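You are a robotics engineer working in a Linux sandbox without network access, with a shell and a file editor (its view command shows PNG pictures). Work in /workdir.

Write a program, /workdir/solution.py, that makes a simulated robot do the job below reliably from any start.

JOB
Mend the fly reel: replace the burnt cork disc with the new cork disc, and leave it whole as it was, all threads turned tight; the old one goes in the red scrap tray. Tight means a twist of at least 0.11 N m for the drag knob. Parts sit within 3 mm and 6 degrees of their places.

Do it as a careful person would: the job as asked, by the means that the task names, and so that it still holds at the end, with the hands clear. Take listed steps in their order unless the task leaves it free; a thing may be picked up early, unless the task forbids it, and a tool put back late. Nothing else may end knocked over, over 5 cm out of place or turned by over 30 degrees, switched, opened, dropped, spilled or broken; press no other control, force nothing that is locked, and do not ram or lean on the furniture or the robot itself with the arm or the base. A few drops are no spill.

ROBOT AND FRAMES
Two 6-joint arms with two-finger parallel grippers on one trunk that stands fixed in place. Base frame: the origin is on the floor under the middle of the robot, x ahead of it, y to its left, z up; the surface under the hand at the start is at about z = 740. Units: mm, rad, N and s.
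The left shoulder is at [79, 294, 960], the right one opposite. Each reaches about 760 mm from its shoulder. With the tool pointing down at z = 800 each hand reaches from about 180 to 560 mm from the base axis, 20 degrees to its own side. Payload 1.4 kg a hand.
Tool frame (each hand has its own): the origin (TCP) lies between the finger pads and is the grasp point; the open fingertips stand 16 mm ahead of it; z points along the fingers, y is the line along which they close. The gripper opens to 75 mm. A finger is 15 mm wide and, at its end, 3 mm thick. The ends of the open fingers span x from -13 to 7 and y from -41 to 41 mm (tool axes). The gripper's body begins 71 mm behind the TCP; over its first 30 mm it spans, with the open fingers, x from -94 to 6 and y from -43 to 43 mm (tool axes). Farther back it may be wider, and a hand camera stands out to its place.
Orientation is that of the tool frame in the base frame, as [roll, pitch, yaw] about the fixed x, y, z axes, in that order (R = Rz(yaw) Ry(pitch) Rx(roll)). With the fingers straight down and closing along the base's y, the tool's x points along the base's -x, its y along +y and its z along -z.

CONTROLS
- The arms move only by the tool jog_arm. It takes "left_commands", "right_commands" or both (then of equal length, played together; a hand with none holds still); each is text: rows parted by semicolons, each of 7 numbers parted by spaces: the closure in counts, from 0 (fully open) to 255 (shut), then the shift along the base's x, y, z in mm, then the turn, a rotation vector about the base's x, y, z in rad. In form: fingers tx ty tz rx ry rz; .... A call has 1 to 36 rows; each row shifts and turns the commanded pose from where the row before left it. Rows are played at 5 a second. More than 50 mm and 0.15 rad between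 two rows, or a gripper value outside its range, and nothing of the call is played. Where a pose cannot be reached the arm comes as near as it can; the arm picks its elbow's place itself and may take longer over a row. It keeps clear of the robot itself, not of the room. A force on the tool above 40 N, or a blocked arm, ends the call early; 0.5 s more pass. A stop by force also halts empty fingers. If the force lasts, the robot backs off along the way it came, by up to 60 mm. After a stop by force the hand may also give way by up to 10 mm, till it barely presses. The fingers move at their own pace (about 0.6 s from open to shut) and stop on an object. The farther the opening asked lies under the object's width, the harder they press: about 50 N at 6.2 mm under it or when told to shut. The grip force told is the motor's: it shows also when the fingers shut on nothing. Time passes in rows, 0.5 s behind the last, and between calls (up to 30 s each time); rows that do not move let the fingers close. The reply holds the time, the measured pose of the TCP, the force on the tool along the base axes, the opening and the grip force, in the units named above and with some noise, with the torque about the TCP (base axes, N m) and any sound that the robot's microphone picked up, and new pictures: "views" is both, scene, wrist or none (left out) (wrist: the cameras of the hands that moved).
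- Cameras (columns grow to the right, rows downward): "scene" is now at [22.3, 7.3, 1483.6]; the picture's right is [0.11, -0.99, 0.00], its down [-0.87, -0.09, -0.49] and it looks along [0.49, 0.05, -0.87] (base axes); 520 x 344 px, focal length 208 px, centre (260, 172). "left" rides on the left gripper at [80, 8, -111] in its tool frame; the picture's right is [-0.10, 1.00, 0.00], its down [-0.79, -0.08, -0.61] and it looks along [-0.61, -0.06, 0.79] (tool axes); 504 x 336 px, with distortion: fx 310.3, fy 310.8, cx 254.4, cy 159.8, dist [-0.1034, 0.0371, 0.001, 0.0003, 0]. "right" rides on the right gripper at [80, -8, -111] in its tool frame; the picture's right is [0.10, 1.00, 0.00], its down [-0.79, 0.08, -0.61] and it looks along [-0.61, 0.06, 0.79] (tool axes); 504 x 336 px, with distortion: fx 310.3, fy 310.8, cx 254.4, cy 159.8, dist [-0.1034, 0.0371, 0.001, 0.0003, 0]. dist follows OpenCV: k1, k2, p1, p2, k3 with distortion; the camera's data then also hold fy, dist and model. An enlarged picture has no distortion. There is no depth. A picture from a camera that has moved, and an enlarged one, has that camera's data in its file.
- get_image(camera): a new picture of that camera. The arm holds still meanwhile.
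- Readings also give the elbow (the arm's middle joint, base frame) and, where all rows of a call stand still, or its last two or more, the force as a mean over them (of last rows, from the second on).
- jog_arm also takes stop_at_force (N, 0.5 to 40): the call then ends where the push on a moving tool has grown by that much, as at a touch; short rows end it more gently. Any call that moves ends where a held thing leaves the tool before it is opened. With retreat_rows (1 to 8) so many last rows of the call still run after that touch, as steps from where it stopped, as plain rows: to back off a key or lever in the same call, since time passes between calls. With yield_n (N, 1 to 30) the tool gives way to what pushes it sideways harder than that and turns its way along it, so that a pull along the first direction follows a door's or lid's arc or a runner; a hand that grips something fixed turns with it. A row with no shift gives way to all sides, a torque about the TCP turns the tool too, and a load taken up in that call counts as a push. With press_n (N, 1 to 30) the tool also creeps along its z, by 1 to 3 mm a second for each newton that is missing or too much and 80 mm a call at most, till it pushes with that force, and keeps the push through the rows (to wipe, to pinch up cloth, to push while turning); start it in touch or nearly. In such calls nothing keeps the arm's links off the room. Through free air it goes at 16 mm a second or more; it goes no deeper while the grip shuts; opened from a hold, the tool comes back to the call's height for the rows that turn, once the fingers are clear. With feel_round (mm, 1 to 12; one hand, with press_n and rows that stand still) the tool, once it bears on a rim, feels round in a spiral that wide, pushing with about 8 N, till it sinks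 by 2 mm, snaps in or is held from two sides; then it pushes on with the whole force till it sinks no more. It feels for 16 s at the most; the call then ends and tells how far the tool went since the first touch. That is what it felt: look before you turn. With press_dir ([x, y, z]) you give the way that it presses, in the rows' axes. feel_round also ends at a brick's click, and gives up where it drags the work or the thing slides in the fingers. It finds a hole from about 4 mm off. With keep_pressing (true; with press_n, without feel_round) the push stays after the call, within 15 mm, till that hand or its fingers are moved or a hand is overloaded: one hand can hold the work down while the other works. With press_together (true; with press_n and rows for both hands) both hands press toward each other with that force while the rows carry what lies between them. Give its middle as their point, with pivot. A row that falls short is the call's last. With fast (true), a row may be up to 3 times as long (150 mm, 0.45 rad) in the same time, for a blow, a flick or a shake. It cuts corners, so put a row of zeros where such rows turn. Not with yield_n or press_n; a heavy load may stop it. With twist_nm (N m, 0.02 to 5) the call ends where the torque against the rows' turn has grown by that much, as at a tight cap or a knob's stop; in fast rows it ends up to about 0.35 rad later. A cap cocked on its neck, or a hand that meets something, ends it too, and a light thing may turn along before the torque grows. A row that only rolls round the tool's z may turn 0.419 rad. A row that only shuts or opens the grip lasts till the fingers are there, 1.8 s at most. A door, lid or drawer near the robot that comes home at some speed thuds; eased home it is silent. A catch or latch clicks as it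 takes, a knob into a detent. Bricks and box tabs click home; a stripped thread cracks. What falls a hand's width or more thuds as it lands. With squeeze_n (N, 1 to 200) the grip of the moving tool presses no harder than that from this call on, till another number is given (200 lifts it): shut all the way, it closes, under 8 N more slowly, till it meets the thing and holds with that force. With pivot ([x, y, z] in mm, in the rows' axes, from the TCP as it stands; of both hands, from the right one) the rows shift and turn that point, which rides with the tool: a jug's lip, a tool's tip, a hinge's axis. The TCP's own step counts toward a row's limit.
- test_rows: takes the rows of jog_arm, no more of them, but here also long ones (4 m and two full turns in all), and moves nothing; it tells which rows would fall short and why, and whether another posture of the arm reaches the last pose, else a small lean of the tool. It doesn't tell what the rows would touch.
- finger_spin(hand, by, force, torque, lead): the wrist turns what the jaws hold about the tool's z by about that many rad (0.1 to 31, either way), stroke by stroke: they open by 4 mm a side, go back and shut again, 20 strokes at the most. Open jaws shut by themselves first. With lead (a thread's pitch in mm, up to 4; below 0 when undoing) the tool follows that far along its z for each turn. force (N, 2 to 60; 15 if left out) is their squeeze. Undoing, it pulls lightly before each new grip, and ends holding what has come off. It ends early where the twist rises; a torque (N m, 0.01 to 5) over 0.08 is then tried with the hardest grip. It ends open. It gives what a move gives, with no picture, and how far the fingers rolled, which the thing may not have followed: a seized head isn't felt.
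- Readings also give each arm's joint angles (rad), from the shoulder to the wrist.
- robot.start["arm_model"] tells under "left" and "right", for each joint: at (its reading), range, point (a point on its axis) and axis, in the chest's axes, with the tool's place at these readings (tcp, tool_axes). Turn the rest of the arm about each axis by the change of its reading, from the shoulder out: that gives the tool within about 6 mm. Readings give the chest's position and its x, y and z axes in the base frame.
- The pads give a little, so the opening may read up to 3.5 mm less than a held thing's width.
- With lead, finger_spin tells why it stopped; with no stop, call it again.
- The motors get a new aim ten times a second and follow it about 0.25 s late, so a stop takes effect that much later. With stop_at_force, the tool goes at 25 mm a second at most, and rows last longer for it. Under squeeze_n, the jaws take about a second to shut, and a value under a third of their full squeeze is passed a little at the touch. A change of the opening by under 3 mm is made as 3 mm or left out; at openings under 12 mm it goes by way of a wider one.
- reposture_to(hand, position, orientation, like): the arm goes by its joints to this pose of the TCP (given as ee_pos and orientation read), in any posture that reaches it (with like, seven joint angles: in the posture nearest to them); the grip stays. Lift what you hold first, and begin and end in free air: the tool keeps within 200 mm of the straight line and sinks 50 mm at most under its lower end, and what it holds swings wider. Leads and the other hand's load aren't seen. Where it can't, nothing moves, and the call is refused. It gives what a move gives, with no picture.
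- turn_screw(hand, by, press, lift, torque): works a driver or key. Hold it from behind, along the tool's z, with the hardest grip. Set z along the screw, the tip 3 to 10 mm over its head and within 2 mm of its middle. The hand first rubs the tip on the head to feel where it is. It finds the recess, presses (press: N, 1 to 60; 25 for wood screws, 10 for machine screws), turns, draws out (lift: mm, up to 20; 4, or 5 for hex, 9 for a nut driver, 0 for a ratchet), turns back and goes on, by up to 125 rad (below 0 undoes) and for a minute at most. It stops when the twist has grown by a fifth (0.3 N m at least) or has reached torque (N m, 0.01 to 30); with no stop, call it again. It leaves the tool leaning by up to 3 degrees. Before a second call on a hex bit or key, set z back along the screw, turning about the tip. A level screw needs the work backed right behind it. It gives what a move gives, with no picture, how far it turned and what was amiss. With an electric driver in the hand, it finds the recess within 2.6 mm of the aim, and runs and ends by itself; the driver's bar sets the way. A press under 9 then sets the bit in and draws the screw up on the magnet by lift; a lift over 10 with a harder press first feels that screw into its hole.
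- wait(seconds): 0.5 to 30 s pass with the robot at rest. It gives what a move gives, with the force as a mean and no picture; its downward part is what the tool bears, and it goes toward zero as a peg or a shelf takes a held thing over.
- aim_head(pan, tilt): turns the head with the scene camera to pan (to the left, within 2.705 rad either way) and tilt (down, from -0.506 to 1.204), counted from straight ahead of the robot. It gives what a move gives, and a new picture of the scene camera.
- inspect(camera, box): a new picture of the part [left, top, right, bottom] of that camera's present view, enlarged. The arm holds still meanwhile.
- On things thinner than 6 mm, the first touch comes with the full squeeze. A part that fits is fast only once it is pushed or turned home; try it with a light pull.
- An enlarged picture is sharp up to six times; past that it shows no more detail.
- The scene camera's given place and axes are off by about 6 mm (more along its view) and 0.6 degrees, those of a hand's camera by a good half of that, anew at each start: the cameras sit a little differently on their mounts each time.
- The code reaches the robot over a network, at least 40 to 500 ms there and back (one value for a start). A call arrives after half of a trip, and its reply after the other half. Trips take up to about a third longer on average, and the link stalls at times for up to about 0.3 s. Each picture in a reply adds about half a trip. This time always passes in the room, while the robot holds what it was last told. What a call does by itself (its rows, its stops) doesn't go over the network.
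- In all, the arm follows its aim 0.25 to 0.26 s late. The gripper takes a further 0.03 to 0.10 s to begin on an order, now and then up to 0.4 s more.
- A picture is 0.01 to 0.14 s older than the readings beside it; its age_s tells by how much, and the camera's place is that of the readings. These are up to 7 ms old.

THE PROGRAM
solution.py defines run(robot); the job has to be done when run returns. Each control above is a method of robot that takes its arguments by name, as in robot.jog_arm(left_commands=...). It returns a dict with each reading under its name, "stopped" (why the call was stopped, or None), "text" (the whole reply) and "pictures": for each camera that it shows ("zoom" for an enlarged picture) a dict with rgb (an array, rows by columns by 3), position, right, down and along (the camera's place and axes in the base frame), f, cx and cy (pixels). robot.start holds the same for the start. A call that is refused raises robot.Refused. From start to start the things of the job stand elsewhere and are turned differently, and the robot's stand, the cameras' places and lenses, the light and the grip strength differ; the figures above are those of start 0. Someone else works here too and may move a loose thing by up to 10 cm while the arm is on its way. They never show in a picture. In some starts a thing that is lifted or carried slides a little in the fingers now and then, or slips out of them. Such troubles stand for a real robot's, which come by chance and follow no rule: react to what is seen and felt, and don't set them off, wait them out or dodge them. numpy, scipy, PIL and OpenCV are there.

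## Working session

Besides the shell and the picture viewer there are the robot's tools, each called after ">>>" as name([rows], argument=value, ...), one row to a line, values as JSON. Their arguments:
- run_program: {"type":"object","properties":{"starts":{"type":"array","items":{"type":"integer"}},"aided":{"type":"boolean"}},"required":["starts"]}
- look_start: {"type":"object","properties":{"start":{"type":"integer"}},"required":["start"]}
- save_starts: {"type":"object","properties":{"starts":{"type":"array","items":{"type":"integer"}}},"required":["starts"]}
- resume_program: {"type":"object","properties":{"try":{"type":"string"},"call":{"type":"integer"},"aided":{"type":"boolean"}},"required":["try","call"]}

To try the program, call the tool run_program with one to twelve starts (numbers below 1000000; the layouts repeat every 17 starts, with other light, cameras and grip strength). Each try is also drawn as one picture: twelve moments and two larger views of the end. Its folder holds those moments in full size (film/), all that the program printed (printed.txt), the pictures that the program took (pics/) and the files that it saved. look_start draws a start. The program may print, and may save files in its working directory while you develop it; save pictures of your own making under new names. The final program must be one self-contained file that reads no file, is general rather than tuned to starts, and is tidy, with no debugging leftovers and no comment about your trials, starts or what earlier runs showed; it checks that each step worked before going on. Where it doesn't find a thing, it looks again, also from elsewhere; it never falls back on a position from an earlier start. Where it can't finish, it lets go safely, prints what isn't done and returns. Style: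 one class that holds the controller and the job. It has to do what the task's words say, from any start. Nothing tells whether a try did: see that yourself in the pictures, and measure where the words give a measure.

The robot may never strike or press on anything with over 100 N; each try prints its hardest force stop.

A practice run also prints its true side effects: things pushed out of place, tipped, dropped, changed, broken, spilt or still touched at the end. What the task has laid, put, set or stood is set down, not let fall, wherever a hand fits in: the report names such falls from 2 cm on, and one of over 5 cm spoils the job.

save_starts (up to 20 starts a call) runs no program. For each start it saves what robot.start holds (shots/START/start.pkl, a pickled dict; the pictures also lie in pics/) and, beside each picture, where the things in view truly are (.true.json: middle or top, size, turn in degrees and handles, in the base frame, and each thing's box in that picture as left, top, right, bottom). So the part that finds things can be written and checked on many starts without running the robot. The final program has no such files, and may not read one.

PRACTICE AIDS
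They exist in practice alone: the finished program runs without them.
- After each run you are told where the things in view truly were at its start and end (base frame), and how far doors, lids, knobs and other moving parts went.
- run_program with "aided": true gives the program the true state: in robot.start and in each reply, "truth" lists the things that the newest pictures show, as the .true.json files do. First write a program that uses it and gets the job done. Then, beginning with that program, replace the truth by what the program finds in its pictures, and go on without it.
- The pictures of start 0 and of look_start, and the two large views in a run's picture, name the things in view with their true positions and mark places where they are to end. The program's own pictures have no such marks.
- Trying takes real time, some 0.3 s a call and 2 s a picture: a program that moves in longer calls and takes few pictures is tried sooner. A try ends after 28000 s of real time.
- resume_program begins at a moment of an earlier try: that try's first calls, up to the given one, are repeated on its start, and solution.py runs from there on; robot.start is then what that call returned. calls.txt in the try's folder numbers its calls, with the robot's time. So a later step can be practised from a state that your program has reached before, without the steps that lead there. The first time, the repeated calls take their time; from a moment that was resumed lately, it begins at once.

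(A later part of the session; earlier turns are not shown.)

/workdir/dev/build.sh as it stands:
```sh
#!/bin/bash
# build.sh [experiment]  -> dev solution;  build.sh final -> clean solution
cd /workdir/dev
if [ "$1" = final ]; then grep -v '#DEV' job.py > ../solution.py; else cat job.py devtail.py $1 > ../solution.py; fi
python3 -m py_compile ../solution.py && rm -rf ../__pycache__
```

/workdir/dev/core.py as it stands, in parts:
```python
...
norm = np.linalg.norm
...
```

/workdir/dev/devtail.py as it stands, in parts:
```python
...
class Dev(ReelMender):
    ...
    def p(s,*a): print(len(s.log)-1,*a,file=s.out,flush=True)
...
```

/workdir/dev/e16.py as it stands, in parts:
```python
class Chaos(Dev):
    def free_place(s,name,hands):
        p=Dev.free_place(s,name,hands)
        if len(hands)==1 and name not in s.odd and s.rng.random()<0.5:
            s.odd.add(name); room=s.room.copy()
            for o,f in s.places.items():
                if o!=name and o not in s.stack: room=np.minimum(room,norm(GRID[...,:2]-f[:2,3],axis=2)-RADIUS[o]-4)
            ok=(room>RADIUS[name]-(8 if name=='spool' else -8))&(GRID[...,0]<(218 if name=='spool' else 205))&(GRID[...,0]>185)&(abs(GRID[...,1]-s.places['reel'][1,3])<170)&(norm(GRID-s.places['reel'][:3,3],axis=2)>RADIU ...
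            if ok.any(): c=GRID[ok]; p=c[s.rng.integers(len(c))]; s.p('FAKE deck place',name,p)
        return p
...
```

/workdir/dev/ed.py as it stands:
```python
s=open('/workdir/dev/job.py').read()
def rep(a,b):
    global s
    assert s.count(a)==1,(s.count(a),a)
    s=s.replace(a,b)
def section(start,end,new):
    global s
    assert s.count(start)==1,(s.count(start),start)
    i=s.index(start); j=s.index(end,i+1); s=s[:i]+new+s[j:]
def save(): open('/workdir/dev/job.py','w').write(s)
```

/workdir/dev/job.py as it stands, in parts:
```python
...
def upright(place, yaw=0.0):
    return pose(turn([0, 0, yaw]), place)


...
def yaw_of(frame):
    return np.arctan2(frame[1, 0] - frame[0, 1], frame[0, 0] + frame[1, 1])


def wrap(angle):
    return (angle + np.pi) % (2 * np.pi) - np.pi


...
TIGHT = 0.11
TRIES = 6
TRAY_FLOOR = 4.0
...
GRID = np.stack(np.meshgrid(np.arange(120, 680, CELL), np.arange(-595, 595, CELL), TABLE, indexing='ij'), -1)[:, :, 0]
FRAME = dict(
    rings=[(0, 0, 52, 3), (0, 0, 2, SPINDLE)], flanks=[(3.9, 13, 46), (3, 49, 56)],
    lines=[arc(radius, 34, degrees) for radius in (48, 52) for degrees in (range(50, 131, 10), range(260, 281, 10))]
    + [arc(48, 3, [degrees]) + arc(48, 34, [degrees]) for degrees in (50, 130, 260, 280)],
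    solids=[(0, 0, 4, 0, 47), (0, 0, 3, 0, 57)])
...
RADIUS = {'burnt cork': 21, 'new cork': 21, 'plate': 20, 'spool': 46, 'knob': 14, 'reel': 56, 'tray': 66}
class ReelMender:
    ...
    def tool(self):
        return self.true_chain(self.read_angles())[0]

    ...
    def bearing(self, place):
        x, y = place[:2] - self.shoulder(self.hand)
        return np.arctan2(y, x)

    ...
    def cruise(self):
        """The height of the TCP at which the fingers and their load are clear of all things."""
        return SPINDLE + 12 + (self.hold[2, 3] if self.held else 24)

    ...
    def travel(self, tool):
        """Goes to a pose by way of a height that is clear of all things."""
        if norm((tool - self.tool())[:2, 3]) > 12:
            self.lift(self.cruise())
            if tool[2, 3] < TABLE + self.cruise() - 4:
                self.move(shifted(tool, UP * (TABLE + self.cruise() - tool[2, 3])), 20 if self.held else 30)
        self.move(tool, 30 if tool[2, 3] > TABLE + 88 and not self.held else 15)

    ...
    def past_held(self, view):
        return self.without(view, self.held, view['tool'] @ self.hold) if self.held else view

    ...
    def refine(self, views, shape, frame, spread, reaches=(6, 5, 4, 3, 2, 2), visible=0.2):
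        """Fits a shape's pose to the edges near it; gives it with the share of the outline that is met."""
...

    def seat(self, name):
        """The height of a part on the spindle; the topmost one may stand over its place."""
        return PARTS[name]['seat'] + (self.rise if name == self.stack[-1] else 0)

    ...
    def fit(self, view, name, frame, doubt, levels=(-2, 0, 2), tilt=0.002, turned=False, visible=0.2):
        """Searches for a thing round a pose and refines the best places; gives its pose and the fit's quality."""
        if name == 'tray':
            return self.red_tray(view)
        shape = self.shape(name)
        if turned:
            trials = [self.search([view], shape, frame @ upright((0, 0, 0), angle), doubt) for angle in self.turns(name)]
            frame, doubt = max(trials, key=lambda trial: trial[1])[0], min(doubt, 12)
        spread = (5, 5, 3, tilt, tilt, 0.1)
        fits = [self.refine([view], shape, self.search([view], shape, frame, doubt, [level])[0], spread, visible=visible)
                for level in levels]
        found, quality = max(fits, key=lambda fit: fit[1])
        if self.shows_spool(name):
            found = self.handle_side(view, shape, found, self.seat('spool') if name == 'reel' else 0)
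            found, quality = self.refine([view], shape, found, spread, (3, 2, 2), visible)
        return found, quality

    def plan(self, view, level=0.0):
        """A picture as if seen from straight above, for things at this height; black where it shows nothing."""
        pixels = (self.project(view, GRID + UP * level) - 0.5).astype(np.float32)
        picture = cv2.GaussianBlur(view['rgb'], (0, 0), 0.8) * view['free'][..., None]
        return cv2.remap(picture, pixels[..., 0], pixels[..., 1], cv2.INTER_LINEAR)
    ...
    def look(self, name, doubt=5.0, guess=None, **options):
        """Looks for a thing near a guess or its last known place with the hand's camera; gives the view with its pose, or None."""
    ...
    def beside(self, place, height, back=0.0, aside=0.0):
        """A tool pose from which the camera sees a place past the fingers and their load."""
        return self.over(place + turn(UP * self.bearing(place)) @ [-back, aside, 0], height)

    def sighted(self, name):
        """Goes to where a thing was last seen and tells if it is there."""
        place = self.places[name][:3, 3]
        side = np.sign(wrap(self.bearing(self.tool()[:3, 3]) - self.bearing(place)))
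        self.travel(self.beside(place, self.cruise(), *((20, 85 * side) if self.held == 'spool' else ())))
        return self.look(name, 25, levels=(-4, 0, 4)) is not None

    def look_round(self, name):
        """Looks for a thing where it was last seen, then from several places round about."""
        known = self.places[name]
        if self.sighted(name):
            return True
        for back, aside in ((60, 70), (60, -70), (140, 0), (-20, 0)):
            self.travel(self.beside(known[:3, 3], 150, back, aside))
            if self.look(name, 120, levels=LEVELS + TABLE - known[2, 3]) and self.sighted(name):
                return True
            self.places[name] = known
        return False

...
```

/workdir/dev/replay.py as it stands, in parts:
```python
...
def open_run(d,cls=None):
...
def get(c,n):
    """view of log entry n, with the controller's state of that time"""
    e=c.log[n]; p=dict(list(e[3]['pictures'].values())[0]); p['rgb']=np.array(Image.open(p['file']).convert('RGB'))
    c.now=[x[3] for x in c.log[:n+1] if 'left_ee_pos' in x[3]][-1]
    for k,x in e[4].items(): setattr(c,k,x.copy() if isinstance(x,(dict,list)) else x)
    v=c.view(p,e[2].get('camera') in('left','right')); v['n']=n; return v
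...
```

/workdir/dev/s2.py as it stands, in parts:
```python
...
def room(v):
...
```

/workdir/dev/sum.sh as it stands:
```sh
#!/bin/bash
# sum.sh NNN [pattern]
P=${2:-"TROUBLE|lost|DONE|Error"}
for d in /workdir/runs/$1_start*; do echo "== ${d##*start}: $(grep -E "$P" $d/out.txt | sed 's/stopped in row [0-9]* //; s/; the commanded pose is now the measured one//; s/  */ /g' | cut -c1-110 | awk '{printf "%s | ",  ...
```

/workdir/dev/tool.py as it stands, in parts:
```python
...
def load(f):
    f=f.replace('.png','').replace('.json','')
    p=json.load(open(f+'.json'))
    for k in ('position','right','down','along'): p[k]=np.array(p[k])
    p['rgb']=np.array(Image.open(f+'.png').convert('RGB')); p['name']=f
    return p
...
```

>>> run_program(starts=[70,79,80,81,82,83,84,71], aided=true)

```text
start 70: the program ran to its end; ended at 1302 s after 650 calls; force stops 0; side effects: none; picture: runs/024_start70/film.png
truly, at the start (base frame, mm): reel frame middle [319.0, 22.0, 769.0], turned -101.0 degrees; new cork disc middle [274.0, 244.0, 760.0], turned -59.0 degrees; reel spool middle [314.0, 23.0, 771.0], turned -101.0 degrees; drag knob middle [314.0, 23.0, 797.0], turned -101.0 degrees; red scrap tray top [405.0, -223.0, 744.0], turned 77.0 degrees; scrap tray middle [405.0, -223.0, 751.0], turned -103.0 degrees; reel service board middle [349.0, 240.0, 750.0], turned -59.0 degrees; leaflet middle [593.0, 2.0, 873.0], turned -89.0 degrees
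truly, at the end (base frame, mm): reel frame middle [315.0, 27.0, 769.0], turned -111.0 degrees; new cork disc middle [310.0, 29.0, 756.0], turned -105.0 degrees; reel spool middle [310.0, 29.0, 771.0], turned -111.0 degrees; drag knob middle [310.0, 29.0, 797.0], turned -161.0 degrees; burnt cork disc middle [407.0, -226.0, 748.0], turned -140.0 degrees; red scrap tray top [406.0, -227.0, 744.0], turned 77.0 degrees; reel service board middle [349.0, 240.0, 750.0], turned -59.0 degrees; scrap tray middle [406.0, -227.0, 751.0], turned -103.0 degrees

start 79: the program ran to its end; ended at 1345 s after 703 calls; force stops 0; side effects: none; picture: runs/024_start79/film.png
truly, at the start (base frame, mm): reel frame middle [343.0, -14.0, 769.0], turned -115.0 degrees; new cork disc middle [355.0, 232.0, 760.0], turned -92.0 degrees; reel spool middle [338.0, -11.0, 771.0], turned -115.0 degrees; drag knob middle [338.0, -11.0, 797.0], turned -115.0 degrees; red scrap tray top [453.0, -364.0, 744.0], turned 59.0 degrees; reel service board middle [415.0, 187.0, 750.0], turned -92.0 degrees; scrap tray middle [453.0, -364.0, 751.0], turned -121.0 degrees; leaflet middle [671.0, -43.0, 873.0], turned -83.0 degrees
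truly, at the end (base frame, mm): reel frame middle [343.0, -12.0, 769.0], turned -125.0 degrees; new cork disc middle [338.0, -8.0, 756.0], turned -139.0 degrees; reel spool middle [338.0, -8.0, 771.0], turned -125.0 degrees; drag knob middle [338.0, -8.0, 797.0], turned -155.0 degrees; burnt cork disc middle [454.0, -365.0, 748.0], turned -169.0 degrees; red scrap tray top [453.0, -365.0, 744.0], turned 59.0 degrees; scrap tray middle [453.0, -365.0, 751.0], turned -121.0 degrees; reel service board middle [415.0, 187.0, 750.0], turned -92.0 degrees

start 80: the program ran to its end; ended at 1248 s after 637 calls; force stops 0; side effects: none; picture: runs/024_start80/film.png
truly, at the start (base frame, mm): reel frame middle [383.0, -69.0, 769.0], turned -96.0 degrees; new cork disc middle [370.0, 172.0, 760.0], turned -101.0 degrees; reel spool middle [377.0, -69.0, 771.0], turned -96.0 degrees; drag knob middle [377.0, -69.0, 797.0], turned -96.0 degrees; red scrap tray top [482.0, -337.0, 744.0], turned 99.0 degrees; reel service board middle [423.0, 119.0, 750.0], turned -101.0 degrees; scrap tray middle [482.0, -337.0, 751.0], turned -81.0 degrees; leaflet middle [718.0, -108.0, 873.0], turned -92.0 degrees
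truly, at the end (base frame, mm): reel frame middle [377.0, -68.0, 769.0], turned -103.0 degrees; new cork disc middle [371.0, -67.0, 756.0], turned -115.0 degrees; reel spool middle [371.0, -66.0, 771.0], turned -103.0 degrees; drag knob middle [371.0, -66.0, 797.0], turned -131.0 degrees; burnt cork disc middle [480.0, -339.0, 748.0], turned -135.0 degrees; red scrap tray top [482.0, -337.0, 744.0], turned 99.0 degrees; scrap tray middle [482.0, -337.0, 751.0], turned -81.0 degrees

start 81: the program ran to its end; ended at 1346 s after 670 calls; force stops 0; side effects: none; picture: runs/024_start81/film.png
truly, at the start (base frame, mm): reel frame middle [417.0, -59.0, 769.0], turned -101.0 degrees; new cork disc middle [408.0, 263.0, 760.0], turned -90.0 degrees; reel spool middle [412.0, -58.0, 771.0], turned -101.0 degrees; drag knob middle [412.0, -58.0, 797.0], turned -101.0 degrees; red scrap tray top [506.0, -217.0, 744.0], turned 110.0 degrees; reel service board middle [470.0, 220.0, 750.0], turned -90.0 degrees; scrap tray middle [506.0, -217.0, 751.0], turned -70.0 degrees; leaflet middle [707.0, -62.0, 873.0], turned -88.0 degrees
truly, at the end (base frame, mm): reel frame middle [409.0, -64.0, 769.0], turned -115.0 degrees; new cork disc middle [404.0, -62.0, 756.0], turned -149.0 degrees; reel spool middle [403.0, -61.0, 771.0], turned -116.0 degrees; drag knob middle [403.0, -61.0, 797.0], turned -156.0 degrees; burnt cork disc middle [505.0, -221.0, 748.0], turned -136.0 degrees; red scrap tray top [506.0, -221.0, 744.0], turned 110.0 degrees; reel service board middle [469.0, 221.0, 750.0], turned -90.0 degrees

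start 82: the program ran to its end; ended at 1465 s after 652 calls; force stops 0; side effects: none; picture: runs/024_start82/film.png
truly, at the start (base frame, mm): reel frame middle [353.0, -81.0, 769.0], turned -43.0 degrees; new cork disc middle [347.0, 258.0, 760.0], turned -76.0 degrees; reel spool middle [349.0, -86.0, 771.0], turned -43.0 degrees; drag knob middle [349.0, -86.0, 797.0], turned -43.0 degrees; red scrap tray top [465.0, -281.0, 744.0], turned 88.0 degrees; scrap tray middle [465.0, -281.0, 751.0], turned -92.0 degrees; reel service board middle [418.0, 232.0, 750.0], turned -76.0 degrees; leaflet middle [666.0, -29.0, 873.0], turned -96.0 degrees
truly, at the end (base frame, mm): reel frame middle [346.0, -88.0, 769.0], turned -53.0 degrees; new cork disc middle [341.0, -91.0, 756.0], turned -134.0 degrees; reel spool middle [342.0, -91.0, 771.0], turned -53.0 degrees; drag knob middle [341.0, -91.0, 797.0], turned -62.0 degrees; burnt cork disc middle [461.0, -287.0, 748.0], turned -69.0 degrees; red scrap tray top [465.0, -285.0, 744.0], turned 88.0 degrees; scrap tray middle [465.0, -285.0, 751.0], turned -92.0 degrees; reel service board middle [418.0, 232.0, 750.0], turned -76.0 degrees

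start 83: the program ran to its end; ended at 1481 s after 678 calls; force stops 0; side effects: none; picture: runs/024_start83/film.png
truly, at the start (base frame, mm): reel frame middle [347.0, -108.0, 769.0], turned -97.0 degrees; new cork disc middle [399.0, 263.0, 760.0], turned -90.0 degrees; reel spool middle [341.0, -108.0, 771.0], turned -97.0 degrees; drag knob middle [341.0, -108.0, 797.0], turned -97.0 degrees; red scrap tray top [495.0, -320.0, 744.0], turned 54.0 degrees; scrap tray middle [495.0, -320.0, 751.0], turned -126.0 degrees; reel service board middle [461.0, 221.0, 750.0], turned -90.0 degrees
truly, at the end (base frame, mm): reel frame middle [341.0, -109.0, 769.0], turned -108.0 degrees; new cork disc middle [335.0, -107.0, 756.0], turned -152.0 degrees; reel spool middle [335.0, -107.0, 771.0], turned -109.0 degrees; drag knob middle [335.0, -107.0, 797.0], turned -122.0 degrees; burnt cork disc middle [474.0, -345.0, 748.0], turned -124.0 degrees; red scrap tray top [493.0, -326.0, 744.0], turned 53.0 degrees; scrap tray middle [493.0, -326.0, 751.0], turned -127.0 degrees; reel service board middle [461.0, 221.0, 750.0], turned -90.0 degrees

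start 84: the program ran to its end; ended at 1486 s after 748 calls; force stops 0; side effects: none; picture: runs/024_start84/film.png
truly, at the start (base frame, mm): reel frame middle [480.0, 82.0, 769.0], turned -85.0 degrees; new cork disc middle [387.0, 427.0, 760.0], turned -106.0 degrees; reel spool middle [474.0, 82.0, 771.0], turned -85.0 degrees; drag knob middle [474.0, 82.0, 797.0], turned -85.0 degrees; red scrap tray top [509.0, -133.0, 744.0], turned 91.0 degrees; scrap tray middle [509.0, -133.0, 751.0], turned -89.0 degrees; reel service board middle [435.0, 369.0, 750.0], turned -106.0 degrees
truly, at the end (base frame, mm): reel frame middle [476.0, 88.0, 769.0], turned -95.0 degrees; new cork disc middle [470.0, 89.0, 756.0], turned -171.0 degrees; reel spool middle [470.0, 89.0, 771.0], turned -117.0 degrees; drag knob middle [470.0, 89.0, 797.0], turned -128.0 degrees; burnt cork disc middle [505.0, -134.0, 748.0], turned -69.0 degrees; red scrap tray top [508.0, -133.0, 744.0], turned 91.0 degrees; reel service board middle [435.0, 369.0, 750.0], turned -106.0 degrees

start 71: the program ran to its end; ended at 1448 s after 786 calls; force stops 0; side effects: none; picture: runs/024_start71/film.png
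truly, at the start (base frame, mm): reel frame middle [331.0, -2.0, 769.0], turned -62.0 degrees; new cork disc middle [348.0, 362.0, 760.0], turned -104.0 degrees; reel spool middle [325.0, -4.0, 771.0], turned -62.0 degrees; drag knob middle [325.0, -4.0, 797.0], turned -62.0 degrees; red scrap tray top [464.0, -193.0, 744.0], turned 116.0 degrees; scrap tray middle [464.0, -193.0, 751.0], turned -64.0 degrees; reel service board middle [399.0, 306.0, 750.0], turned -104.0 degrees; leaflet middle [670.0, 26.0, 873.0], turned -95.0 degrees
truly, at the end (base frame, mm): reel frame middle [327.0, -6.0, 769.0], turned -71.0 degrees; new cork disc middle [322.0, -8.0, 756.0], turned -166.0 degrees; reel spool middle [322.0, -8.0, 771.0], turned -72.0 degrees; drag knob middle [322.0, -8.0, 797.0], turned -93.0 degrees; burnt cork disc middle [461.0, -192.0, 748.0], turned -105.0 degrees; red scrap tray top [464.0, -193.0, 744.0], turned 116.0 degrees; reel service board middle [398.0, 306.0, 750.0], turned -104.0 degrees
```

```bash
cd /workdir && dev/sum.sh 024 "TROUBLE|lost|DONE|Error|FAKE|FOUND|BLOCK" | cut -c1-900; grep -n "PUT ON spool" runs/024_start84/out.txt; awk '/PUT ON spool/{f=1} f' runs/024_start84/out.txt | grep -v "down\|turned\|gripped\|rise of" | cut -c1-200 | head -60
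```

```text
== 70: 193 FAKE reel [-109. -113.] held None | 200 FOUND reel [ 1. 1. -1.] 0 | 227 FAKE reel [ -0. -66.] held None | 234 FOUND reel [-0. -1. -0.] 0 | 284 FAKE reel [-46. -28.] held None | 290 FOUND reel [2. 1. 0.] -22 | 327 FAKE reel [-77. 10.] held new cork | 333 FOUND reel [-1. -2. -0.] 21 | 352 FAKE plate [ -0. -77.] held None | 359 FOUND plate [ 0. -1. -2.] 16 | 410 FAKE spool [-13. 67.] held None | 416 FOUND spool [ 0. 0. -4.] 0 | 647 DONE | 
== 71: 262 FAKE reel [ 89. 244.] held None | 282 FOUND reel [ 0. -1. 1.] 0 | 304 FAKE reel [ 70. -23.] held None | 311 FOUND reel [ 1. -1. -1.] 0 | 323 FAKE tray [-31. -91.] held burnt cork | 325 FOUND tray [-2. 2. 0.] 0 | 366 BLOCKED | 373 BLOCKED | 390 FAKE plate [ 41. -56.] held None | 396 FOUND plate [ 1. -1. -1.] 14 | 406 FAKE reel [-118. -103.] held plate | 412 FOUND reel [ 5. 3. -4.] 0 | 433 FAKE spool [-92. 12.] held None | 440 FOUND spool [ 2. -1. -1.] 0 | 455 TROUBLE the spool has slipped out of the fingers | 457 lost spool [425.17 -69.34 740. ] [319.32 -10.88 741.42] | 477 TROUBLE the spool has slipped out of the fingers | 478 lost spool [422.36 -73.67 740. ] [319.32 -10.88 741.42] | 501 TROUBLE the spool has slipped out of the fingers | 502 lost spool [423.75 -74.46 740. ] [319.32 -10.88 741.42] | 783 DONE | 
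== 79: 218 FAKE reel [-29. 44.] held None | 225 FOUND reel [ 1. -0. 0.] 0 | 319 FAKE tray [-240. 66.] held burnt cork | 343 FOUND tray [ 8. -10. 0.] 0 | 372 FAKE reel [-68. -52.] held new cork | 380 FOUND reel [ 1. -2. 0.] 2 | 401 FAKE plate [-11. 79.] held None | 407 FOUND plate [ 1. -1. -2.] -11 | 417 FAKE reel [52. -6.] held plate | 423 FOUND reel [ 2. -1. -0.] -2 | 443 FAKE spool [ 5. 83.] held None | 450 FOUND spool [ 1. -0. -1.] 0 | 700 DONE | 
== 80: 217 FAKE reel [ 3. 61.] held None | 224 FOUND reel [ 1. -1. -0.] 0 | 272 FAKE reel [-50. 12.] held None | 279 FOUND reel [-2. -0. -0.] 0 | 311 FAKE new cork [-54. -65.] held None | 317 FOUND new cork [-2. 3. -4.] 21 | 350 FAKE plate [-100. -150.] held None | 358 FOUND plate [-2. -1. 2.] -17 | 369 FAKE reel [ 5. -53.] held plate | 375 FOUND reel [ 2. -0. 0.] -7 | 393 FAKE spool [49. 32.] held None | 400 FOUND spool [ 0. -0. -0.] 0 | 634 DONE | 
== 81: 207 FAKE reel [32. 44.] held None | 214 FOUND reel [1. 0. 1.] 0 | 311 FAKE tray [ -6. -83.] held burnt cork | 313 FOUND tray [-8. 2. 0.] 0 | 341 FAKE reel [55. 37.] held new cork | 347 FOUND reel [-1. -4. -1.] 1 | 400 FAKE spool [-87. 20.] held None | 407 FOUND spool [ 0. -0. -1.] 0 | 467 FAKE reel [74. 54.] held None | 473 FOUND reel [ 0. -1. 0.] 0 | 667 DONE | 
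== 82: 58 FAKE reel [-61. 28.] held None | 64 FOUND reel [ 1. -1. 1.] 0 | 253 FAKE reel [-65. 67.] held None | 260 FOUND reel [-1. -1. 1.] 0 | 283 FAKE reel [13. 65.] held None | 290 FOUND reel [ 0. -1. -0.] 12 | 319 FAKE new cork [-47. -32.] held None | 325 FOUND new cork [-7. 5. -4.] -6 | 334 FAKE reel [89. 9.] held new cork | 340 FOUND reel [-1. -2. -1.] -10 | 360 FAKE plate [-103. 239.] held None | 379 FOUND plate [ 0. 1. -0.] 43 | 649 DONE | 
== 83: 222 FAKE reel [-39. 46.] held None | 229 FOUND reel [ 1. -0. -0.] 0 | 255 FAKE reel [-13. -79.] held None | 262 FOUND reel [ 0. -0. -0.] 0 | 331 FAKE tray [-31. 46.] held burnt cork | 333 FOUND tray [-20. -20. 0.] 90 | 372 BLOCKED | 377 BLOCKED | 393 FAKE plate [ 88. -40.] held None | 399 FOUND plate [ 0. 1. -1.] 17 | 675 DONE | 
== 84: 243 FAKE reel [-40. 35.] held None | 246 FOUND reel [-0. 3. 0.] 0 | 323 FAKE burnt cork [116. 233.] held None | 344 FOUND burnt cork [-0. 1. -2.] 83 | 386 FAKE reel [70. -7.] held new cork | 393 FOUND reel [ 0. -0. 0.] 7 | 412 FAKE plate [ 34. -92.] held None | 419 FOUND plate [ 1. 0. -1.] 16 | 461 FAKE spool [11. 74.] held None | 468 FOUND spool [-0. -0. -1.] 0 | 477 FAKE reel [-32. -51.] held spool | 485 FOUND reel [ 0. 2. -1.] -21 | 744 DONE | 
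276:477 PUT ON spool
477 PUT ON spool
477 FAKE reel [-32. -51.] held spool
479   see reel 0.21 [425.19  54.37 735.5 ] [-0.  0.] -103.8 in tool [ 13.79 106.93 121.96]
481   see reel 0.48 [478.67 -93.08 761.79] [-0.  0.] -106.1 in tool [-158.63 -159.06  121.82]
483   see reel 0.75 [447.57  82.5  742.16] [0.04 0.01] -102.1 in tool [-27.69 134.71 152.08]
485   see reel 0.78 [450.97  83.23 739.79] [0.02 0.07] -102.8 in tool [ -1.91  91.46 115.02]
485 FOUND reel [ 0.  2. -1.] -21
487   see reel 0.54 [451.61  82.75 740.  ] [-0.  0.] -102.8 in tool [ -2.64   1.06 112.53]
488   see held spool 0.94 [450.02  84.43 808.8 ] [0.27 0.03] -102.4 in tool [ 0.09 -0.09 43.76]
498 pressed t 991.0 [451.42  82.33 792.5 ] [ -0.12   0.15 -68.46] F [-0.6, 0.4, 1.7] T [0.06, 0.0, 0.01] gap 33.0 35.0
502   see reel 0.9 [451.61  82.95 740.47] [ 0.05 -0.09] -103.0 in tool [-1.11  0.01 71.93]
502    truth [('reel frame', [475.0, 82.0, 769.0], -83.0, 0), ('reel spool', [469.0, 82.0, 771.0], -104.0, 0)]
502 PICK knob left
506   see knob 0.87 [340.27 140.91 740.07] [0. 0.] -81.5 in tool [-2.04  1.43 94.21]
509   see knob 0.93 [339.53 140.87 740.17] [-0.01  0.  ] -81.5 in tool [-0.13 -0.81 38.95]
512   see knob 0.85 [339.06 140.48 740.14] [-0.  0.] -81.5 in tool [ 0.89 -0.93 20.9 ]
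516    truth [('reel frame', [475.0, 82.0, 769.0], -83.0, 0), ('drag knob', [359.0, 141.0, 820.0], -75.0, 0)]
517   see held knob 0.85 [339.75 140.77 809.  ] [-0.2   0.03] -81.5 in tool [-1.21 -0.06 20.71]
517 PUT ON knob
519   see reel 0.87 [451.34  81.66 740.09] [ 0.03 -0.05] -103.2 in tool [ 2.13 -0.26 94.92]
521   see reel 0.89 [451.66  81.72 740.04] [ 0.12 -0.  ] -103.1 in tool [-1.82 -0.2  91.02]
522   see held knob 0.86 [451.32  82.36 810.96] [ 0.13 -0.13] -81.0 in tool [-0.82  0.05 20.11]
527 pressed t 1037.9 [451.02  81.56 813.34] [ -0.15   0.39 -29.05] F [-2.1, 1.8, 2.7] T [-0.02, -0.12, -0.02] gap 26.3 30.8
531   see reel 0.9 [451.46  81.29 740.34] [ 0.14 -0.12] -103.1 in tool [-2.41  0.06 93.19]
531    truth [('reel frame', [475.0, 83.0, 769.0], -83.0, 0), ('drag knob', [469.0, 82.0, 803.0], -75.0, 0)]
534   see reel 0.91 [451.9   82.08 740.22] [ 0.09 -0.1 ] -103.3 in tool [-11.78   0.72  91.96]
537   see reel 0.94 [452.31  83.01 739.4 ] [0.12 0.05] -102.9 in tool [ 0.04  0.36 96.31]
543   see reel 0.9 [451.46  81.44 739.55] [0.21 0.11] -103.0 in tool [ 0.97 -1.06 70.29]
548   see reel 0.91 [451.16  81.2  739.41] [0.2  0.09] -103.1 in tool [ 0.54  0.12 74.97]
548    truth [('reel frame', [475.0, 83.0, 769.0], -83.0, 0), ('reel spool', [470.0, 82.0, 771.0], -104.0, 0), ('drag knob', [469.0, 82.0, 803.0], -75.0, 0)]
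558   see reel 0.91 [451.77  82.85 739.39] [0.22 0.12] -103.0 in tool [-1.35  0.16 73.58]
558    truth [('reel frame', [475.0, 83.0, 769.0], -83.0, 0), ('reel spool', [469.0, 82.0, 771.0], -104.0, 0), ('drag knob', [469.0, 82.0, 802.0], 92.0, 0)]
567   see reel 0.91 [452.22  83.03 739.52] [0.2 0.1] -103.1 in tool [-0.43  0.2  72.39]
567    truth [('reel frame', [475.0, 83.0, 769.0], -83.0, 0), ('reel spool', [470.0, 82.0, 771.0], -105.0, 0), ('drag knob', [469.0, 82.0, 802.0], -103.0, 0)]
579   see reel 0.9 [451.97  83.03 739.71] [0.03 0.16] -103.3 in tool [ 0.43  0.95 73.46]
579    truth [('reel frame', [476.0, 83.0, 769.0], -83.0, 0), ('reel spool', [470.0, 82.0, 771.0], -105.0, 0), ('drag knob', [470.0, 82.0, 801.0], 64.0, 0)]
591   see reel 0.87 [452.56  83.26 739.49] [-0.07  0.23] -103.3 in tool [-0.48  1.47 74.06]
597   see reel 0.89 [451.66  82.67 739.03] [0.05 0.08] -103.3 in tool [ 0.52  0.34 72.77]
597    truth [('reel frame', [476.0, 83.0, 769.0], -83.0, 0), ('reel spool', [470.0, 82.0, 771.0], -105.0, 0), ('drag knob', [470.0, 82.0, 801.0], -131.0, 0)]
608   see reel 0.89 [452.27  83.35 739.2 ] [0.02 0.03] -103.3 in tool [-0.47  0.45 72.1 ]
608    truth [('reel frame', [476.0, 83.0, 769.0], -83.0, 0), ('reel spool', [470.0, 82.0, 771.0], -105.0, 0), ('drag knob', [470.0, 82.0, 800.0], 35.0, 0)]
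620   see reel 0.91 [452.05  82.81 739.25] [0.01 0.13] -103.5 in tool [ 1.41  1.49 73.09]
626   see reel 0.88 [451.77  82.38 739.64] [0.02 0.13] -103.6 in tool [-0.25 -0.67 68.48]
628   see reel 0.88 [451.74  82.16 739.47] [-0.07  0.19] -103.6 in tool [ 1.47 -0.55 70.17]
628    truth [('reel frame', [476.0, 83.0, 769.0], -83.0, 0), ('reel spool', [470.0, 83.0, 771.0], -105.0, 0), ('drag knob', [470.0, 82.0, 800.0], -160.0, 0)]
637   see reel 0.89 [451.28  84.41 739.8 ] [-0.07  0.19] -103.6 in tool [-2.    1.34 70.25]
639   see reel 0.9 [451.4   84.17 739.83] [-0.07  0.18] -103.7 in tool [-0.27  0.68 70.08]
639    truth [('reel frame', [475.0, 84.0, 769.0], -83.0, 0), ('reel spool', [469.0, 84.0, 771.0], -105.0, 0), ('drag knob', [469.0, 84.0, 799.0], 6.0, 0)]
648   see reel 0.91 [451.66  84.53 739.92] [0.01 0.19] -103.8 in tool [-0.25  0.4  69.22]
648    truth [('reel frame', [475.0, 84.0, 769.0], -83.0, 0), ('reel spool', [469.0, 84.0, 771.0], -105.0, 0), ('drag knob', [469.0, 84.0, 799.0], 172.0, 0)]
658   see reel 0.9 [451.7   84.4  739.88] [-0.04  0.21] -104.1 in tool [-0.32 -0.2  68.75]
658    truth [('reel frame', [476.0, 84.0, 769.0], -83.0, 0), ('reel spool', [469.0, 84.0, 771.0], -105.0, 0), ('drag knob', [470.0, 84.0, 798.0], -22.0, 0)]
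668   see reel 0.89 [452.05  85.05 739.81] [-0.08  0.18] -104.4 in tool [-0.68 -0.26 69.2 ]
668    truth [('reel frame', [476.0, 85.0, 769.0], -84.0, 0), ('reel spool', [470.0, 84.0, 771.0], -106.0, 0), ('drag knob', [470.0, 84.0, 798.0], 144.0, 0)]
677   see reel 0.9 [452.21  84.46 740.09] [-0.13  0.01] -104.4 in tool [ 0.27 -1.3  68.2 ]
677    truth [('reel frame', [476.0, 85.0, 769.0], -84.0, 0), ('reel spool', [469.0, 84.0, 771.0], -106.0, 0), ('drag knob', [470.0, 84.0, 797.0], -51.0, 0)]
688   see reel 0.92 [452.21  86.04 739.89] [0.16 0.16] -104.9 in tool [ 3.27  0.91 71.31]
692   see reel 0.91 [452.42  86.11 740.36] [0.11 0.18] -104.9 in tool [ 0.48 -0.44 66.93]
692    truth [('reel frame', [476.0, 86.0, 769.0], -84.0, 0), ('reel spool', [470.0, 86.0, 771.0], -106.0, 0), ('drag knob', [470.0, 85.0, 797.0], -69.0, 0)]
692    TIGHT 0.5 0.06 0.0
```

```bash
cd /workdir && awk '$1>=440 && $1<=530' runs/024_start71/out.txt | cut -c1-220 | head -50; python3 - <<'E'
import pickle
log,f=pickle.load(open('/workdir/runs/024_start71/log.pkl','rb'))
for n in list(range(451,457))+list(range(474,479))+list(range(498,503)):
    e=log[n]; o=e[3]; h=e[4]['hand']
    if h+'_finger_gap' in o: print(n,e[1],o['time_s'],o[h+'_ee_pos'],o[h+'_finger_gap'],o[h+'_gripper_force'],o['stopped'])
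E
```

```text
440   see spool 0.86 [430.59 -71.34 739.56] [-0.06  0.03] -56.4 in tool [ 1.48 -1.95 97.23]
440 FOUND spool [ 2. -1. -1.] 0
443   see spool 0.76 [429.29 -71.02 738.64] [-0.04  0.09] -56.6 in tool [ 0.81  0.32 63.99]
447   see spool 0.71 [428.39 -70.03 738.56] [-0.06  0.11] -56.7 in tool [ 1.19  0.75 45.32]
451   see spool 0.68 [428.21 -69.61 738.45] [-0.11  0.06] -56.7 in tool [ 1.5   0.82 45.33]
453   see spool 0.67 [428.22 -69.64 738.45] [-0.06  0.07] -56.7 in tool [ 1.35  0.77 45.39]
454 gripped t 871.6 [427.85 -69.48 783.47] [ -0.05  -0.09 -22.07] F [-1.2, -0.2, 1.0] T [0.01, -0.07, 0.0] gap 33.1 35.3
455   STOP jog_arm stopped in row 7 (right hand): the held thing left the tool; the commanded pose is now the measured one
455 TROUBLE the spool has slipped out of the fingers
457   lost spool [425.17 -69.34 740.  ] [319.32 -10.88 741.42]
458    truth [('reel spool', [425.0, -71.0, 762.0], -61.0, 0)]
460   see spool 0.86 [421.69 -71.32 739.66] [-0.02  0.06] -60.6 in tool [ 5.3   0.28 99.26]
460 PICK spool right
463   see spool 0.86 [421.13 -71.36 739.7 ] [-0.06  0.02] -60.7 in tool [-1.   -1.15 90.53]
465   see spool 0.83 [420.43 -71.61 740.2 ] [0.06 0.16] -60.9 in tool [ 1.37 -0.95 64.34]
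468   see spool 0.79 [420.68 -72.34 740.11] [0.02 0.11] -60.9 in tool [ 1.06 -1.48 44.76]
470   see spool 0.8 [421.02 -72.79 739.77] [0.03 0.12] -60.6 in tool [ 0.93 -1.51 45.17]
472   see spool 0.79 [421.39 -73.1  739.77] [0.01 0.09] -61.0 in tool [ 0.87 -1.43 44.9 ]
474   see spool 0.81 [421.35 -73.19 739.85] [0.05 0.11] -61.1 in tool [ 0.49 -1.11 44.86]
475 gripped t 899.9 [422.17 -73.04 784.69] [ 0.16 -0.03 84.89] F [0.3, 0.9, 0.8] T [-0.11, -0.05, 0.07] gap 33.1 35.7
477   STOP jog_arm stopped in row 7 (right hand): the held thing left the tool; the commanded pose is now the measured one
477 TROUBLE the spool has slipped out of the fingers
478   lost spool [422.36 -73.67 740.  ] [319.32 -10.88 741.42]
479    truth [('reel spool', [425.0, -73.0, 762.0], -60.0, 0)]
481   see spool 0.87 [423.09 -75.46 739.64] [-0.04  0.02] -59.7 in tool [ 0.45 -3.08 93.57]
481 PICK spool right
484   see spool 0.88 [422.95 -75.37 739.79] [0.   0.04] -59.7 in tool [-0.03 -0.55 93.62]
486   see spool 0.81 [420.68 -73.95 740.08] [0.03 0.12] -59.6 in tool [-1.91  2.1  64.42]
488   see spool 0.81 [420.94 -73.7  740.06] [0.06 0.12] -59.6 in tool [-0.51 -1.3  63.84]
491   see spool 0.76 [421.31 -74.3  739.95] [0.04 0.11] -59.6 in tool [ 1.24 -1.9  44.74]
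493   see spool 0.77 [421.58 -74.65 739.92] [0.03 0.11] -59.7 in tool [ 1.16 -1.94 44.94]
496   see spool 0.81 [421.7  -75.45 739.65] [0.02 0.12] -59.5 in tool [ 1.81 -0.76 45.  ]
498   see spool 0.78 [421.83 -75.74 739.78] [0.05 0.11] -59.8 in tool [ 1.4  -0.89 44.77]
499 gripped t 931.6 [422.45 -75.54 784.44] [-0.12 -0.23 86.1 ] F [-0.7, 1.0, 0.7] T [0.07, -0.06, 0.02] gap 33.1 34.8
501   STOP jog_arm stopped in row 9 (right hand): the held thing left the tool; the commanded pose is now the measured one
501 TROUBLE the spool has slipped out of the fingers
502   lost spool [423.75 -74.46 740.  ] [319.32 -10.88 741.42]
503    truth [('reel spool', [428.0, -74.0, 762.0], -58.0, 0)]
505   see spool 0.86 [425.01 -76.   739.19] [-0.07  0.03] -57.8 in tool [-0.8  -3.31 95.19]
505 PICK spool right
508   see spool 0.86 [425.   -76.28 739.56] [-0.04  0.03] -57.8 in tool [ 0.53 -0.53 95.92]
511   see spool 0.8 [422.89 -74.49 739.98] [0.06 0.1 ] -57.7 in tool [-1.52  0.87 62.23]
515   see spool 0.75 [423.06 -75.06 739.99] [0.04 0.1 ] -57.7 in tool [ 1.24 -1.82 44.79]
517   see spool 0.74 [423.41 -75.32 739.92] [0.01 0.1 ] -57.8 in tool [ 1.25 -1.79 44.76]
520   see spool 0.81 [423.76 -75.98 739.8 ] [0.01 0.11] -57.7 in tool [ 1.06 -1.8  44.95]
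522   see spool 0.79 [424.02 -76.33 739.84] [0.04 0.08] -57.7 in tool [ 0.86 -1.61 44.91]
523 gripped t 964.6 [424.16 -75.64 784.46] [-0.05  0.09 88.1 ] F [0.6, 0.4, 1.0] T [-0.05, -0.05, -0.01] gap 33.1 34.4
526    truth [('reel frame', [329.0, -6.0, 769.0], -60.0, 0), ('reel spool', [427.0, -75.0, 832.0], -58.0, 0)]
527   see held spool 0.86 [423.65 -76.83 810.51] [0.25 0.34] -57.8 in tool [ 1.05  0.03 44.54]
527 PUT ON spool
452 jog_arm 869.7 [435.1, -72.9, 783.2] 46.4 0.3 None
454 jog_arm 871.6 [434.1, -72.3, 783.2] 33.1 35.3 None
455 jog_arm 873.6 [431.6, -71.9, 799.3] 15.9 0.1 stopped in row 7 (right hand): the held thing left the tool; the commanded pose is now the measured one
456 jog_arm 874.8 [431.1, -72.6, 798.8] 45.8 0.0 None
475 jog_arm 899.9 [425.5, -79.4, 784.0] 33.1 35.7 None
476 jog_arm 902.2 [422.8, -83.8, 796.8] 33.1 35.4 None
477 jog_arm 904.6 [425.4, -80.0, 830.7] 0.0 22.3 stopped in row 7 (right hand): the held thing left the tool; the commanded pose is now the measured one
478 jog_arm 906.0 [425.1, -79.9, 830.9] 46.1 0.1 None
499 jog_arm 931.6 [425.8, -81.9, 783.6] 33.1 34.8 None
500 jog_arm 933.8 [422.2, -84.1, 797.3] 33.1 34.8 None
501 jog_arm 936.3 [426.3, -81.0, 834.6] 8.7 0.1 stopped in row 9 (right hand): the held thing left the tool; the commanded pose is now the measured one
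502 jog_arm 937.7 [426.7, -81.2, 835.0] 46.1 0.1 None
```

```bash
cd /workdir/dev && cat v.py | head -30; python3 v.py 024_84:483,485,487,393,419 && echo ok
```

```text
"""v.py run:idx,idx ... -> /tmp/a.png with masks and the fitted shape"""
from replay import *
ims=[]; sc=float(os.environ.get('S',.9))
for a in sys.argv[1:]:
    r,ns=a.split(':'); c=open_run(r.replace('_','_start'))
    for n in map(int,ns.split(',')):
        v=get(c,n); fs=[f for f in c.fits if f[0]==n]
        if 'tool' in v and not (fs and fs[0][1].startswith('held')): v=c.past_held(v)
        if not os.environ.get('RAW'): v['rgb']=np.where(v['free'][...,None]>0,v['rgb'],v['rgb']*.75+[0,0,50]).astype(np.uint8)
        im=None
        if fs and not os.environ.get('RAW'):
            nm=fs[0][1].replace('held ','').replace('scene ','')
            if nm!='tray': im=draw(v,{**c.shape(nm),'n':24},fs[0][2],sc)
        if im is None: im=cv2.resize(v['rgb'],None,fx=sc,fy=sc,interpolation=cv2.INTER_AREA)
        cv2.putText(im,f'{r}:{n} '+(f'{fs[0][1]} {fs[0][3]:.2f}' if fs else ''),(40,14),0,.5,(255,255,255)); ims.append(im)
sheet(ims,cols=int(os.environ.get('C',3)))
ok
```

View /tmp/a.png

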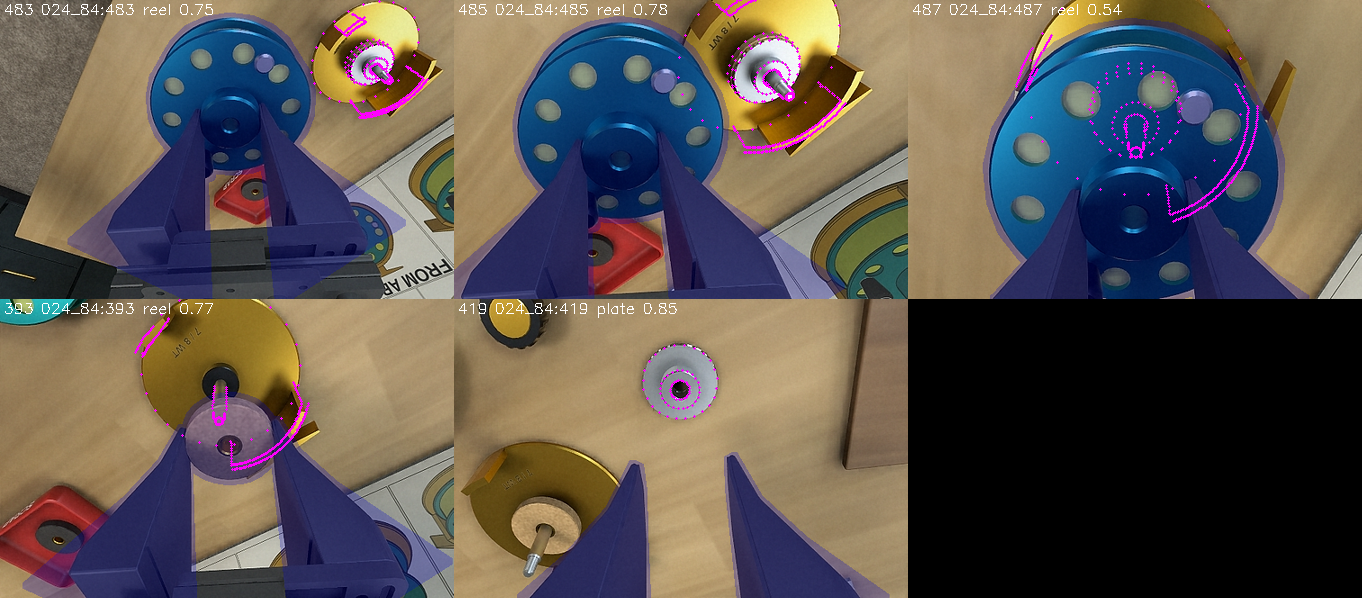

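```bash
cd /workdir/dev && cat > t2.py <<'E'
from replay import *
import multiprocessing as mp
def side(c,view,shape,frame,lines):
    walls=dict(lines=lines,solids=shape['solids'])
    turns=[frame@upright((0,0,0),a) for a in np.radians(range(0,360,3))]
    votes=np.array([c.votes(view,walls,t,np.zeros((1,3)))[0] for t in turns])
    return turns[int(np.nanargmax(votes))],votes
def one(d):
    c=open_run(d); out=[]
    for n,name,G,q in c.fits:
        if name!='reel' or q<0.55 or 'spool' in c.log[n][4]['stack']: continue
        prev=[f for f in c.fits if f[0]<n and f[1]=='reel']
        if prev and n-prev[-1][0]<=4: continue
        v=c.past_held(get(c,n)); t=[t for e in c.log[:n+1] for t in e[3].get('truth') or [] if t['name']=='reel frame'][-1]
        shape=c.shape('reel'); F,votes=side(c,v,shape,G@upright((0,0,0),0.4),FRAME['lines'])
        F2,q2=c.refine([v],shape,F,(5,5,3,.002,.002,.1),(3,2,2))
        k=votes.argmax(); far=np.abs((np.arange(120)-k+60)%120-60)>3
        out.append((os.path.basename(d),n,c.held,round(np.degrees(wrap(yaw_of(G)-np.radians(t['yaw'])))),round(np.degrees(wrap(yaw_of(F2)-np.radians(t['yaw'])))),round(q,2),round(q2,2),round(votes.max(),2),round(votes[far].max(),2)))
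    return out
if __name__=='__main__':
    D=sorted(glob.glob('/workdir/runs/022_*')+glob.glob('/workdir/runs/024_*'))
    with mp.Pool(2) as p: R=sum(p.map(one,D,1),[])
    print(len(R)); e0=np.array([r[3] for r in R]); e1=np.array([r[4] for r in R])
    print('old',np.percentile(abs(e0),[50,90,97,100]),'new',np.percentile(abs(e1),[50,90,97,100]))
    for r in R:
        if abs(r[4])>3 or abs(r[3])>3: print(r)
    print('margin',np.percentile([r[7]-r[8] for r in R],[0,10,50]))
E
time python3 t2.py | head -50
```

```text
145
old [ 1.  1.  2. 11.] new [  1. 149. 151. 152.]
('022_start68', 343, 'new cork', -1, -151, 0.83, 0.7, np.float32(0.44), np.float32(0.36))
('022_start69', 357, 'new cork', 2, 152, 0.84, 0.74, np.float32(0.31), np.float32(0.27))
('022_start69', 390, 'plate', 1, 151, 0.86, 0.78, np.float32(0.41), np.float32(0.29))
('022_start70', 326, 'new cork', -1, -151, 0.78, 0.66, np.float32(0.47), np.float32(0.45))
('022_start72', 319, 'new cork', 1, -147, 0.85, 0.7, np.float32(0.37), np.float32(0.32))
('022_start72', 355, 'plate', 1, -149, 0.85, 0.77, np.float32(0.51), np.float32(0.37))
('022_start72', 371, None, 0, 4, 0.72, 0.67, np.float32(0.52), np.float32(0.38))
('022_start73', 367, 'new cork', -1, -150, 0.93, 0.69, np.float32(0.2), np.float32(0.18))
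('022_start73', 402, 'plate', 0, -150, 0.85, 0.74, np.float32(0.34), np.float32(0.25))
('022_start74', 313, 'new cork', 0, -150, 0.84, 0.66, np.float32(0.48), np.float32(0.41))
('022_start75', 381, 'plate', 1, 151, 0.82, 0.71, np.float32(0.5), np.float32(0.45))
('022_start76', 360, 'new cork', -1, -151, 0.88, 0.81, np.float32(0.27), np.float32(0.25))
('022_start76', 401, 'plate', -1, 148, 0.82, 0.71, np.float32(0.35), np.float32(0.32))
('022_start79', 352, 'new cork', -1, -150, 0.78, 0.69, np.float32(0.38), np.float32(0.32))
('022_start79', 424, 'spool', 1, -149, 0.85, 0.72, np.float32(0.3), np.float32(0.28))
('022_start79', 503, 'spool', 1, -149, 0.85, 0.71, np.float32(0.31), np.float32(0.28))
('022_start79', 580, 'spool', 1, -149, 0.87, 0.75, np.float32(0.3), np.float32(0.28))
('022_start79', 652, 'spool', 1, -149, 0.82, 0.7, np.float32(0.3), np.float32(0.29))
('024_start70', 430, 'spool', 0, -150, 0.88, 0.76, np.float32(0.35), np.float32(0.28))
('024_start79', 462, 'spool', -1, -150, 0.86, 0.73, np.float32(0.31), np.float32(0.3))
('024_start80', 413, 'spool', 1, -149, 0.87, 0.77, np.float32(0.56), np.float32(0.55))
('024_start81', 420, 'spool', 0, -149, 0.84, 0.74, np.float32(0.53), np.float32(0.52))
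('024_start82', 295, None, 11, -1, 0.71, 0.75, np.float32(0.56), np.float32(0.43))
('024_start82', 391, 'plate', 0, -147, 0.8, 0.71, np.float32(0.39), np.float32(0.3))
('024_start83', 410, 'plate', 0, -5, 0.8, 0.79, np.float32(0.52), np.float32(0.42))
margin [0.01 0.03 0.14]
real	0m11.254s
user	0m21.814s
sys	0m0.247s
```

```bash
cd /workdir/dev && cat > t2.py <<'E'
from replay import *
import multiprocessing as mp
def one(d):
    c=open_run(d); out=[]; rng=np.random.default_rng(1)
    for n,name,G,q in c.fits:
        if name!='reel' or q<0.55 or 'spool' in c.log[n][4]['stack']: continue
        prev=[f for f in c.fits if f[0]<n and f[1]=='reel']
        if prev and n-prev[-1][0]<=4: continue
        v=c.past_held(get(c,n)); t=[t for e in c.log[:n+1] for t in e[3].get('truth') or [] if t['name']=='reel frame'][-1]
        shape=c.shape('reel'); G0=G@upright((0,0,0),rng.uniform(-.5,.5))
        walls=dict(lines=FRAME['lines'],solids=shape['solids'])
        turns=[G0@upright((0,0,0),a) for a in np.radians(range(-60,61,2))]
        votes=np.array([c.votes(v,walls,t,np.zeros((1,3)))[0] for t in turns])
        A,qa=c.refine([v],shape,turns[int(np.nanargmax(votes))],(5,5,3,.002,.002,.1),(3,2,2))
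        B,qb=max((c.refine([v],shape,G0@upright((0,0,0),a),(5,5,3,.002,.002,.1)) for a in np.radians(range(-36,37,6))),key=lambda f:f[1])
        E=lambda F:round(np.degrees(wrap(yaw_of(F)-np.radians(t['yaw']))))
        out.append((os.path.basename(d),n,c.held,E(G),E(A),E(B),round(q,2),round(qa,2),round(qb,2)))
    return out
if __name__=='__main__':
    D=sorted(glob.glob('/workdir/runs/022_*')+glob.glob('/workdir/runs/024_*'))
    with mp.Pool(2) as p: R=sum(p.map(one,D,1),[])
    for k in (3,4,5): print(k,np.percentile([abs(r[k]) for r in R],[50,90,97,100]))
    for r in R:
        if max(abs(x) for x in r[3:6])>3: print(r)
E
time python3 t2.py | head -50
```

```text
3 [ 1.  1.  2. 11.]
4 [ 1.  1.  3. 79.]
5 [ 1.    2.    8.08 27.  ]
('022_start68', 343, 'new cork', -1, -1, -27, 0.83, 0.83, 0.85)
('022_start69', 357, 'new cork', 2, -79, 1, 0.84, 0.54, 0.84)
('022_start72', 247, None, 1, 1, -19, 0.74, 0.74, 0.75)
('022_start72', 319, 'new cork', 1, 3, -10, 0.85, 0.8, 0.8)
('022_start73', 367, 'new cork', -1, -78, -4, 0.93, 0.51, 0.92)
('022_start75', 399, None, -1, -1, 19, 0.73, 0.71, 0.74)
('022_start76', 360, 'new cork', -1, 74, -1, 0.88, 0.64, 0.88)
('024_start82', 295, None, 11, 0, 0, 0.71, 0.75, 0.75)
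('024_start83', 444, 'spool', 0, 0, 18, 0.72, 0.71, 0.72)
real	0m19.897s
user	0m39.087s
sys	0m0.259s
```

```bash
cd /workdir/dev && cat > /tmp/p.py <<'E'
from ed import *
rep("""    def seat(self, name):
""","""    def wall_side(self, view, shape, frame):
        \"\"\"Of the turns near the present one, that at which the frame's wall and pillar show best.\"\"\"
        wall = dict(lines=shape['lines'], solids=shape['solids'])
        turns = [frame @ upright((0, 0, 0), angle) for angle in np.radians(range(-40, 41, 2))]
        return max(turns, key=lambda turned: self.votes(view, wall, turned, np.zeros((1, 3)))[0])

    def seat(self, name):
""")
rep("""            found, quality = self.refine([view], shape, found, spread, (3, 2, 2), visible)
        return found, quality
""","""            found, quality = self.refine([view], shape, found, spread, (3, 2, 2), visible)
        elif name == 'reel' and doubt > 20:
            other, merit = self.refine([view], shape, self.wall_side(view, shape, found), spread, (3, 2, 2), visible)
            if merit > quality + 0.02:
                found, quality = other, merit
        return found, quality
""")
section("    def sighted(self","    def look_round",'''    def sighted(self, name):
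        """Goes to where a thing was last seen, follows it till it is in the middle of the view, and tells if it is there."""
        for _ in range(3):
            place = self.places[name][:3, 3]
            side = np.sign(wrap(self.bearing(self.tool()[:3, 3]) - self.bearing(place)))
            self.travel(self.beside(place, self.cruise(), *((20, 85 * side) if self.held == 'spool' else ())))
            if not self.look(name, 25, levels=(-4, 0, 4)):
                return False
            if norm(self.places[name][:2, 3] - place[:2]) < 20:
                return True
        return False

''')
rep("TRIES = 6","TRIES = 8")
save()
E
PYTHONPATH=.:$PYTHONPATH python3 /tmp/p.py && python3 - <<'E'
s=open('e16.py').read()
s=s.replace("room=s.room.copy()","room=s.room*0+99").replace("(room>RADIUS[name]-(8 if name=='spool' else -8))&(GRID[...,0]<(218 if name=='spool' else 205))&(GRID[...,0]>185)","(room>RADIUS[name]+15)&(GRID[...,0]<(218 if name=='spool' else 200))&(GRID[...,0]>(203 if name=='spool' else 185))")
open('e16.py','w').write(s)
E
./build.sh e16.py
```

```text
(no output)
```

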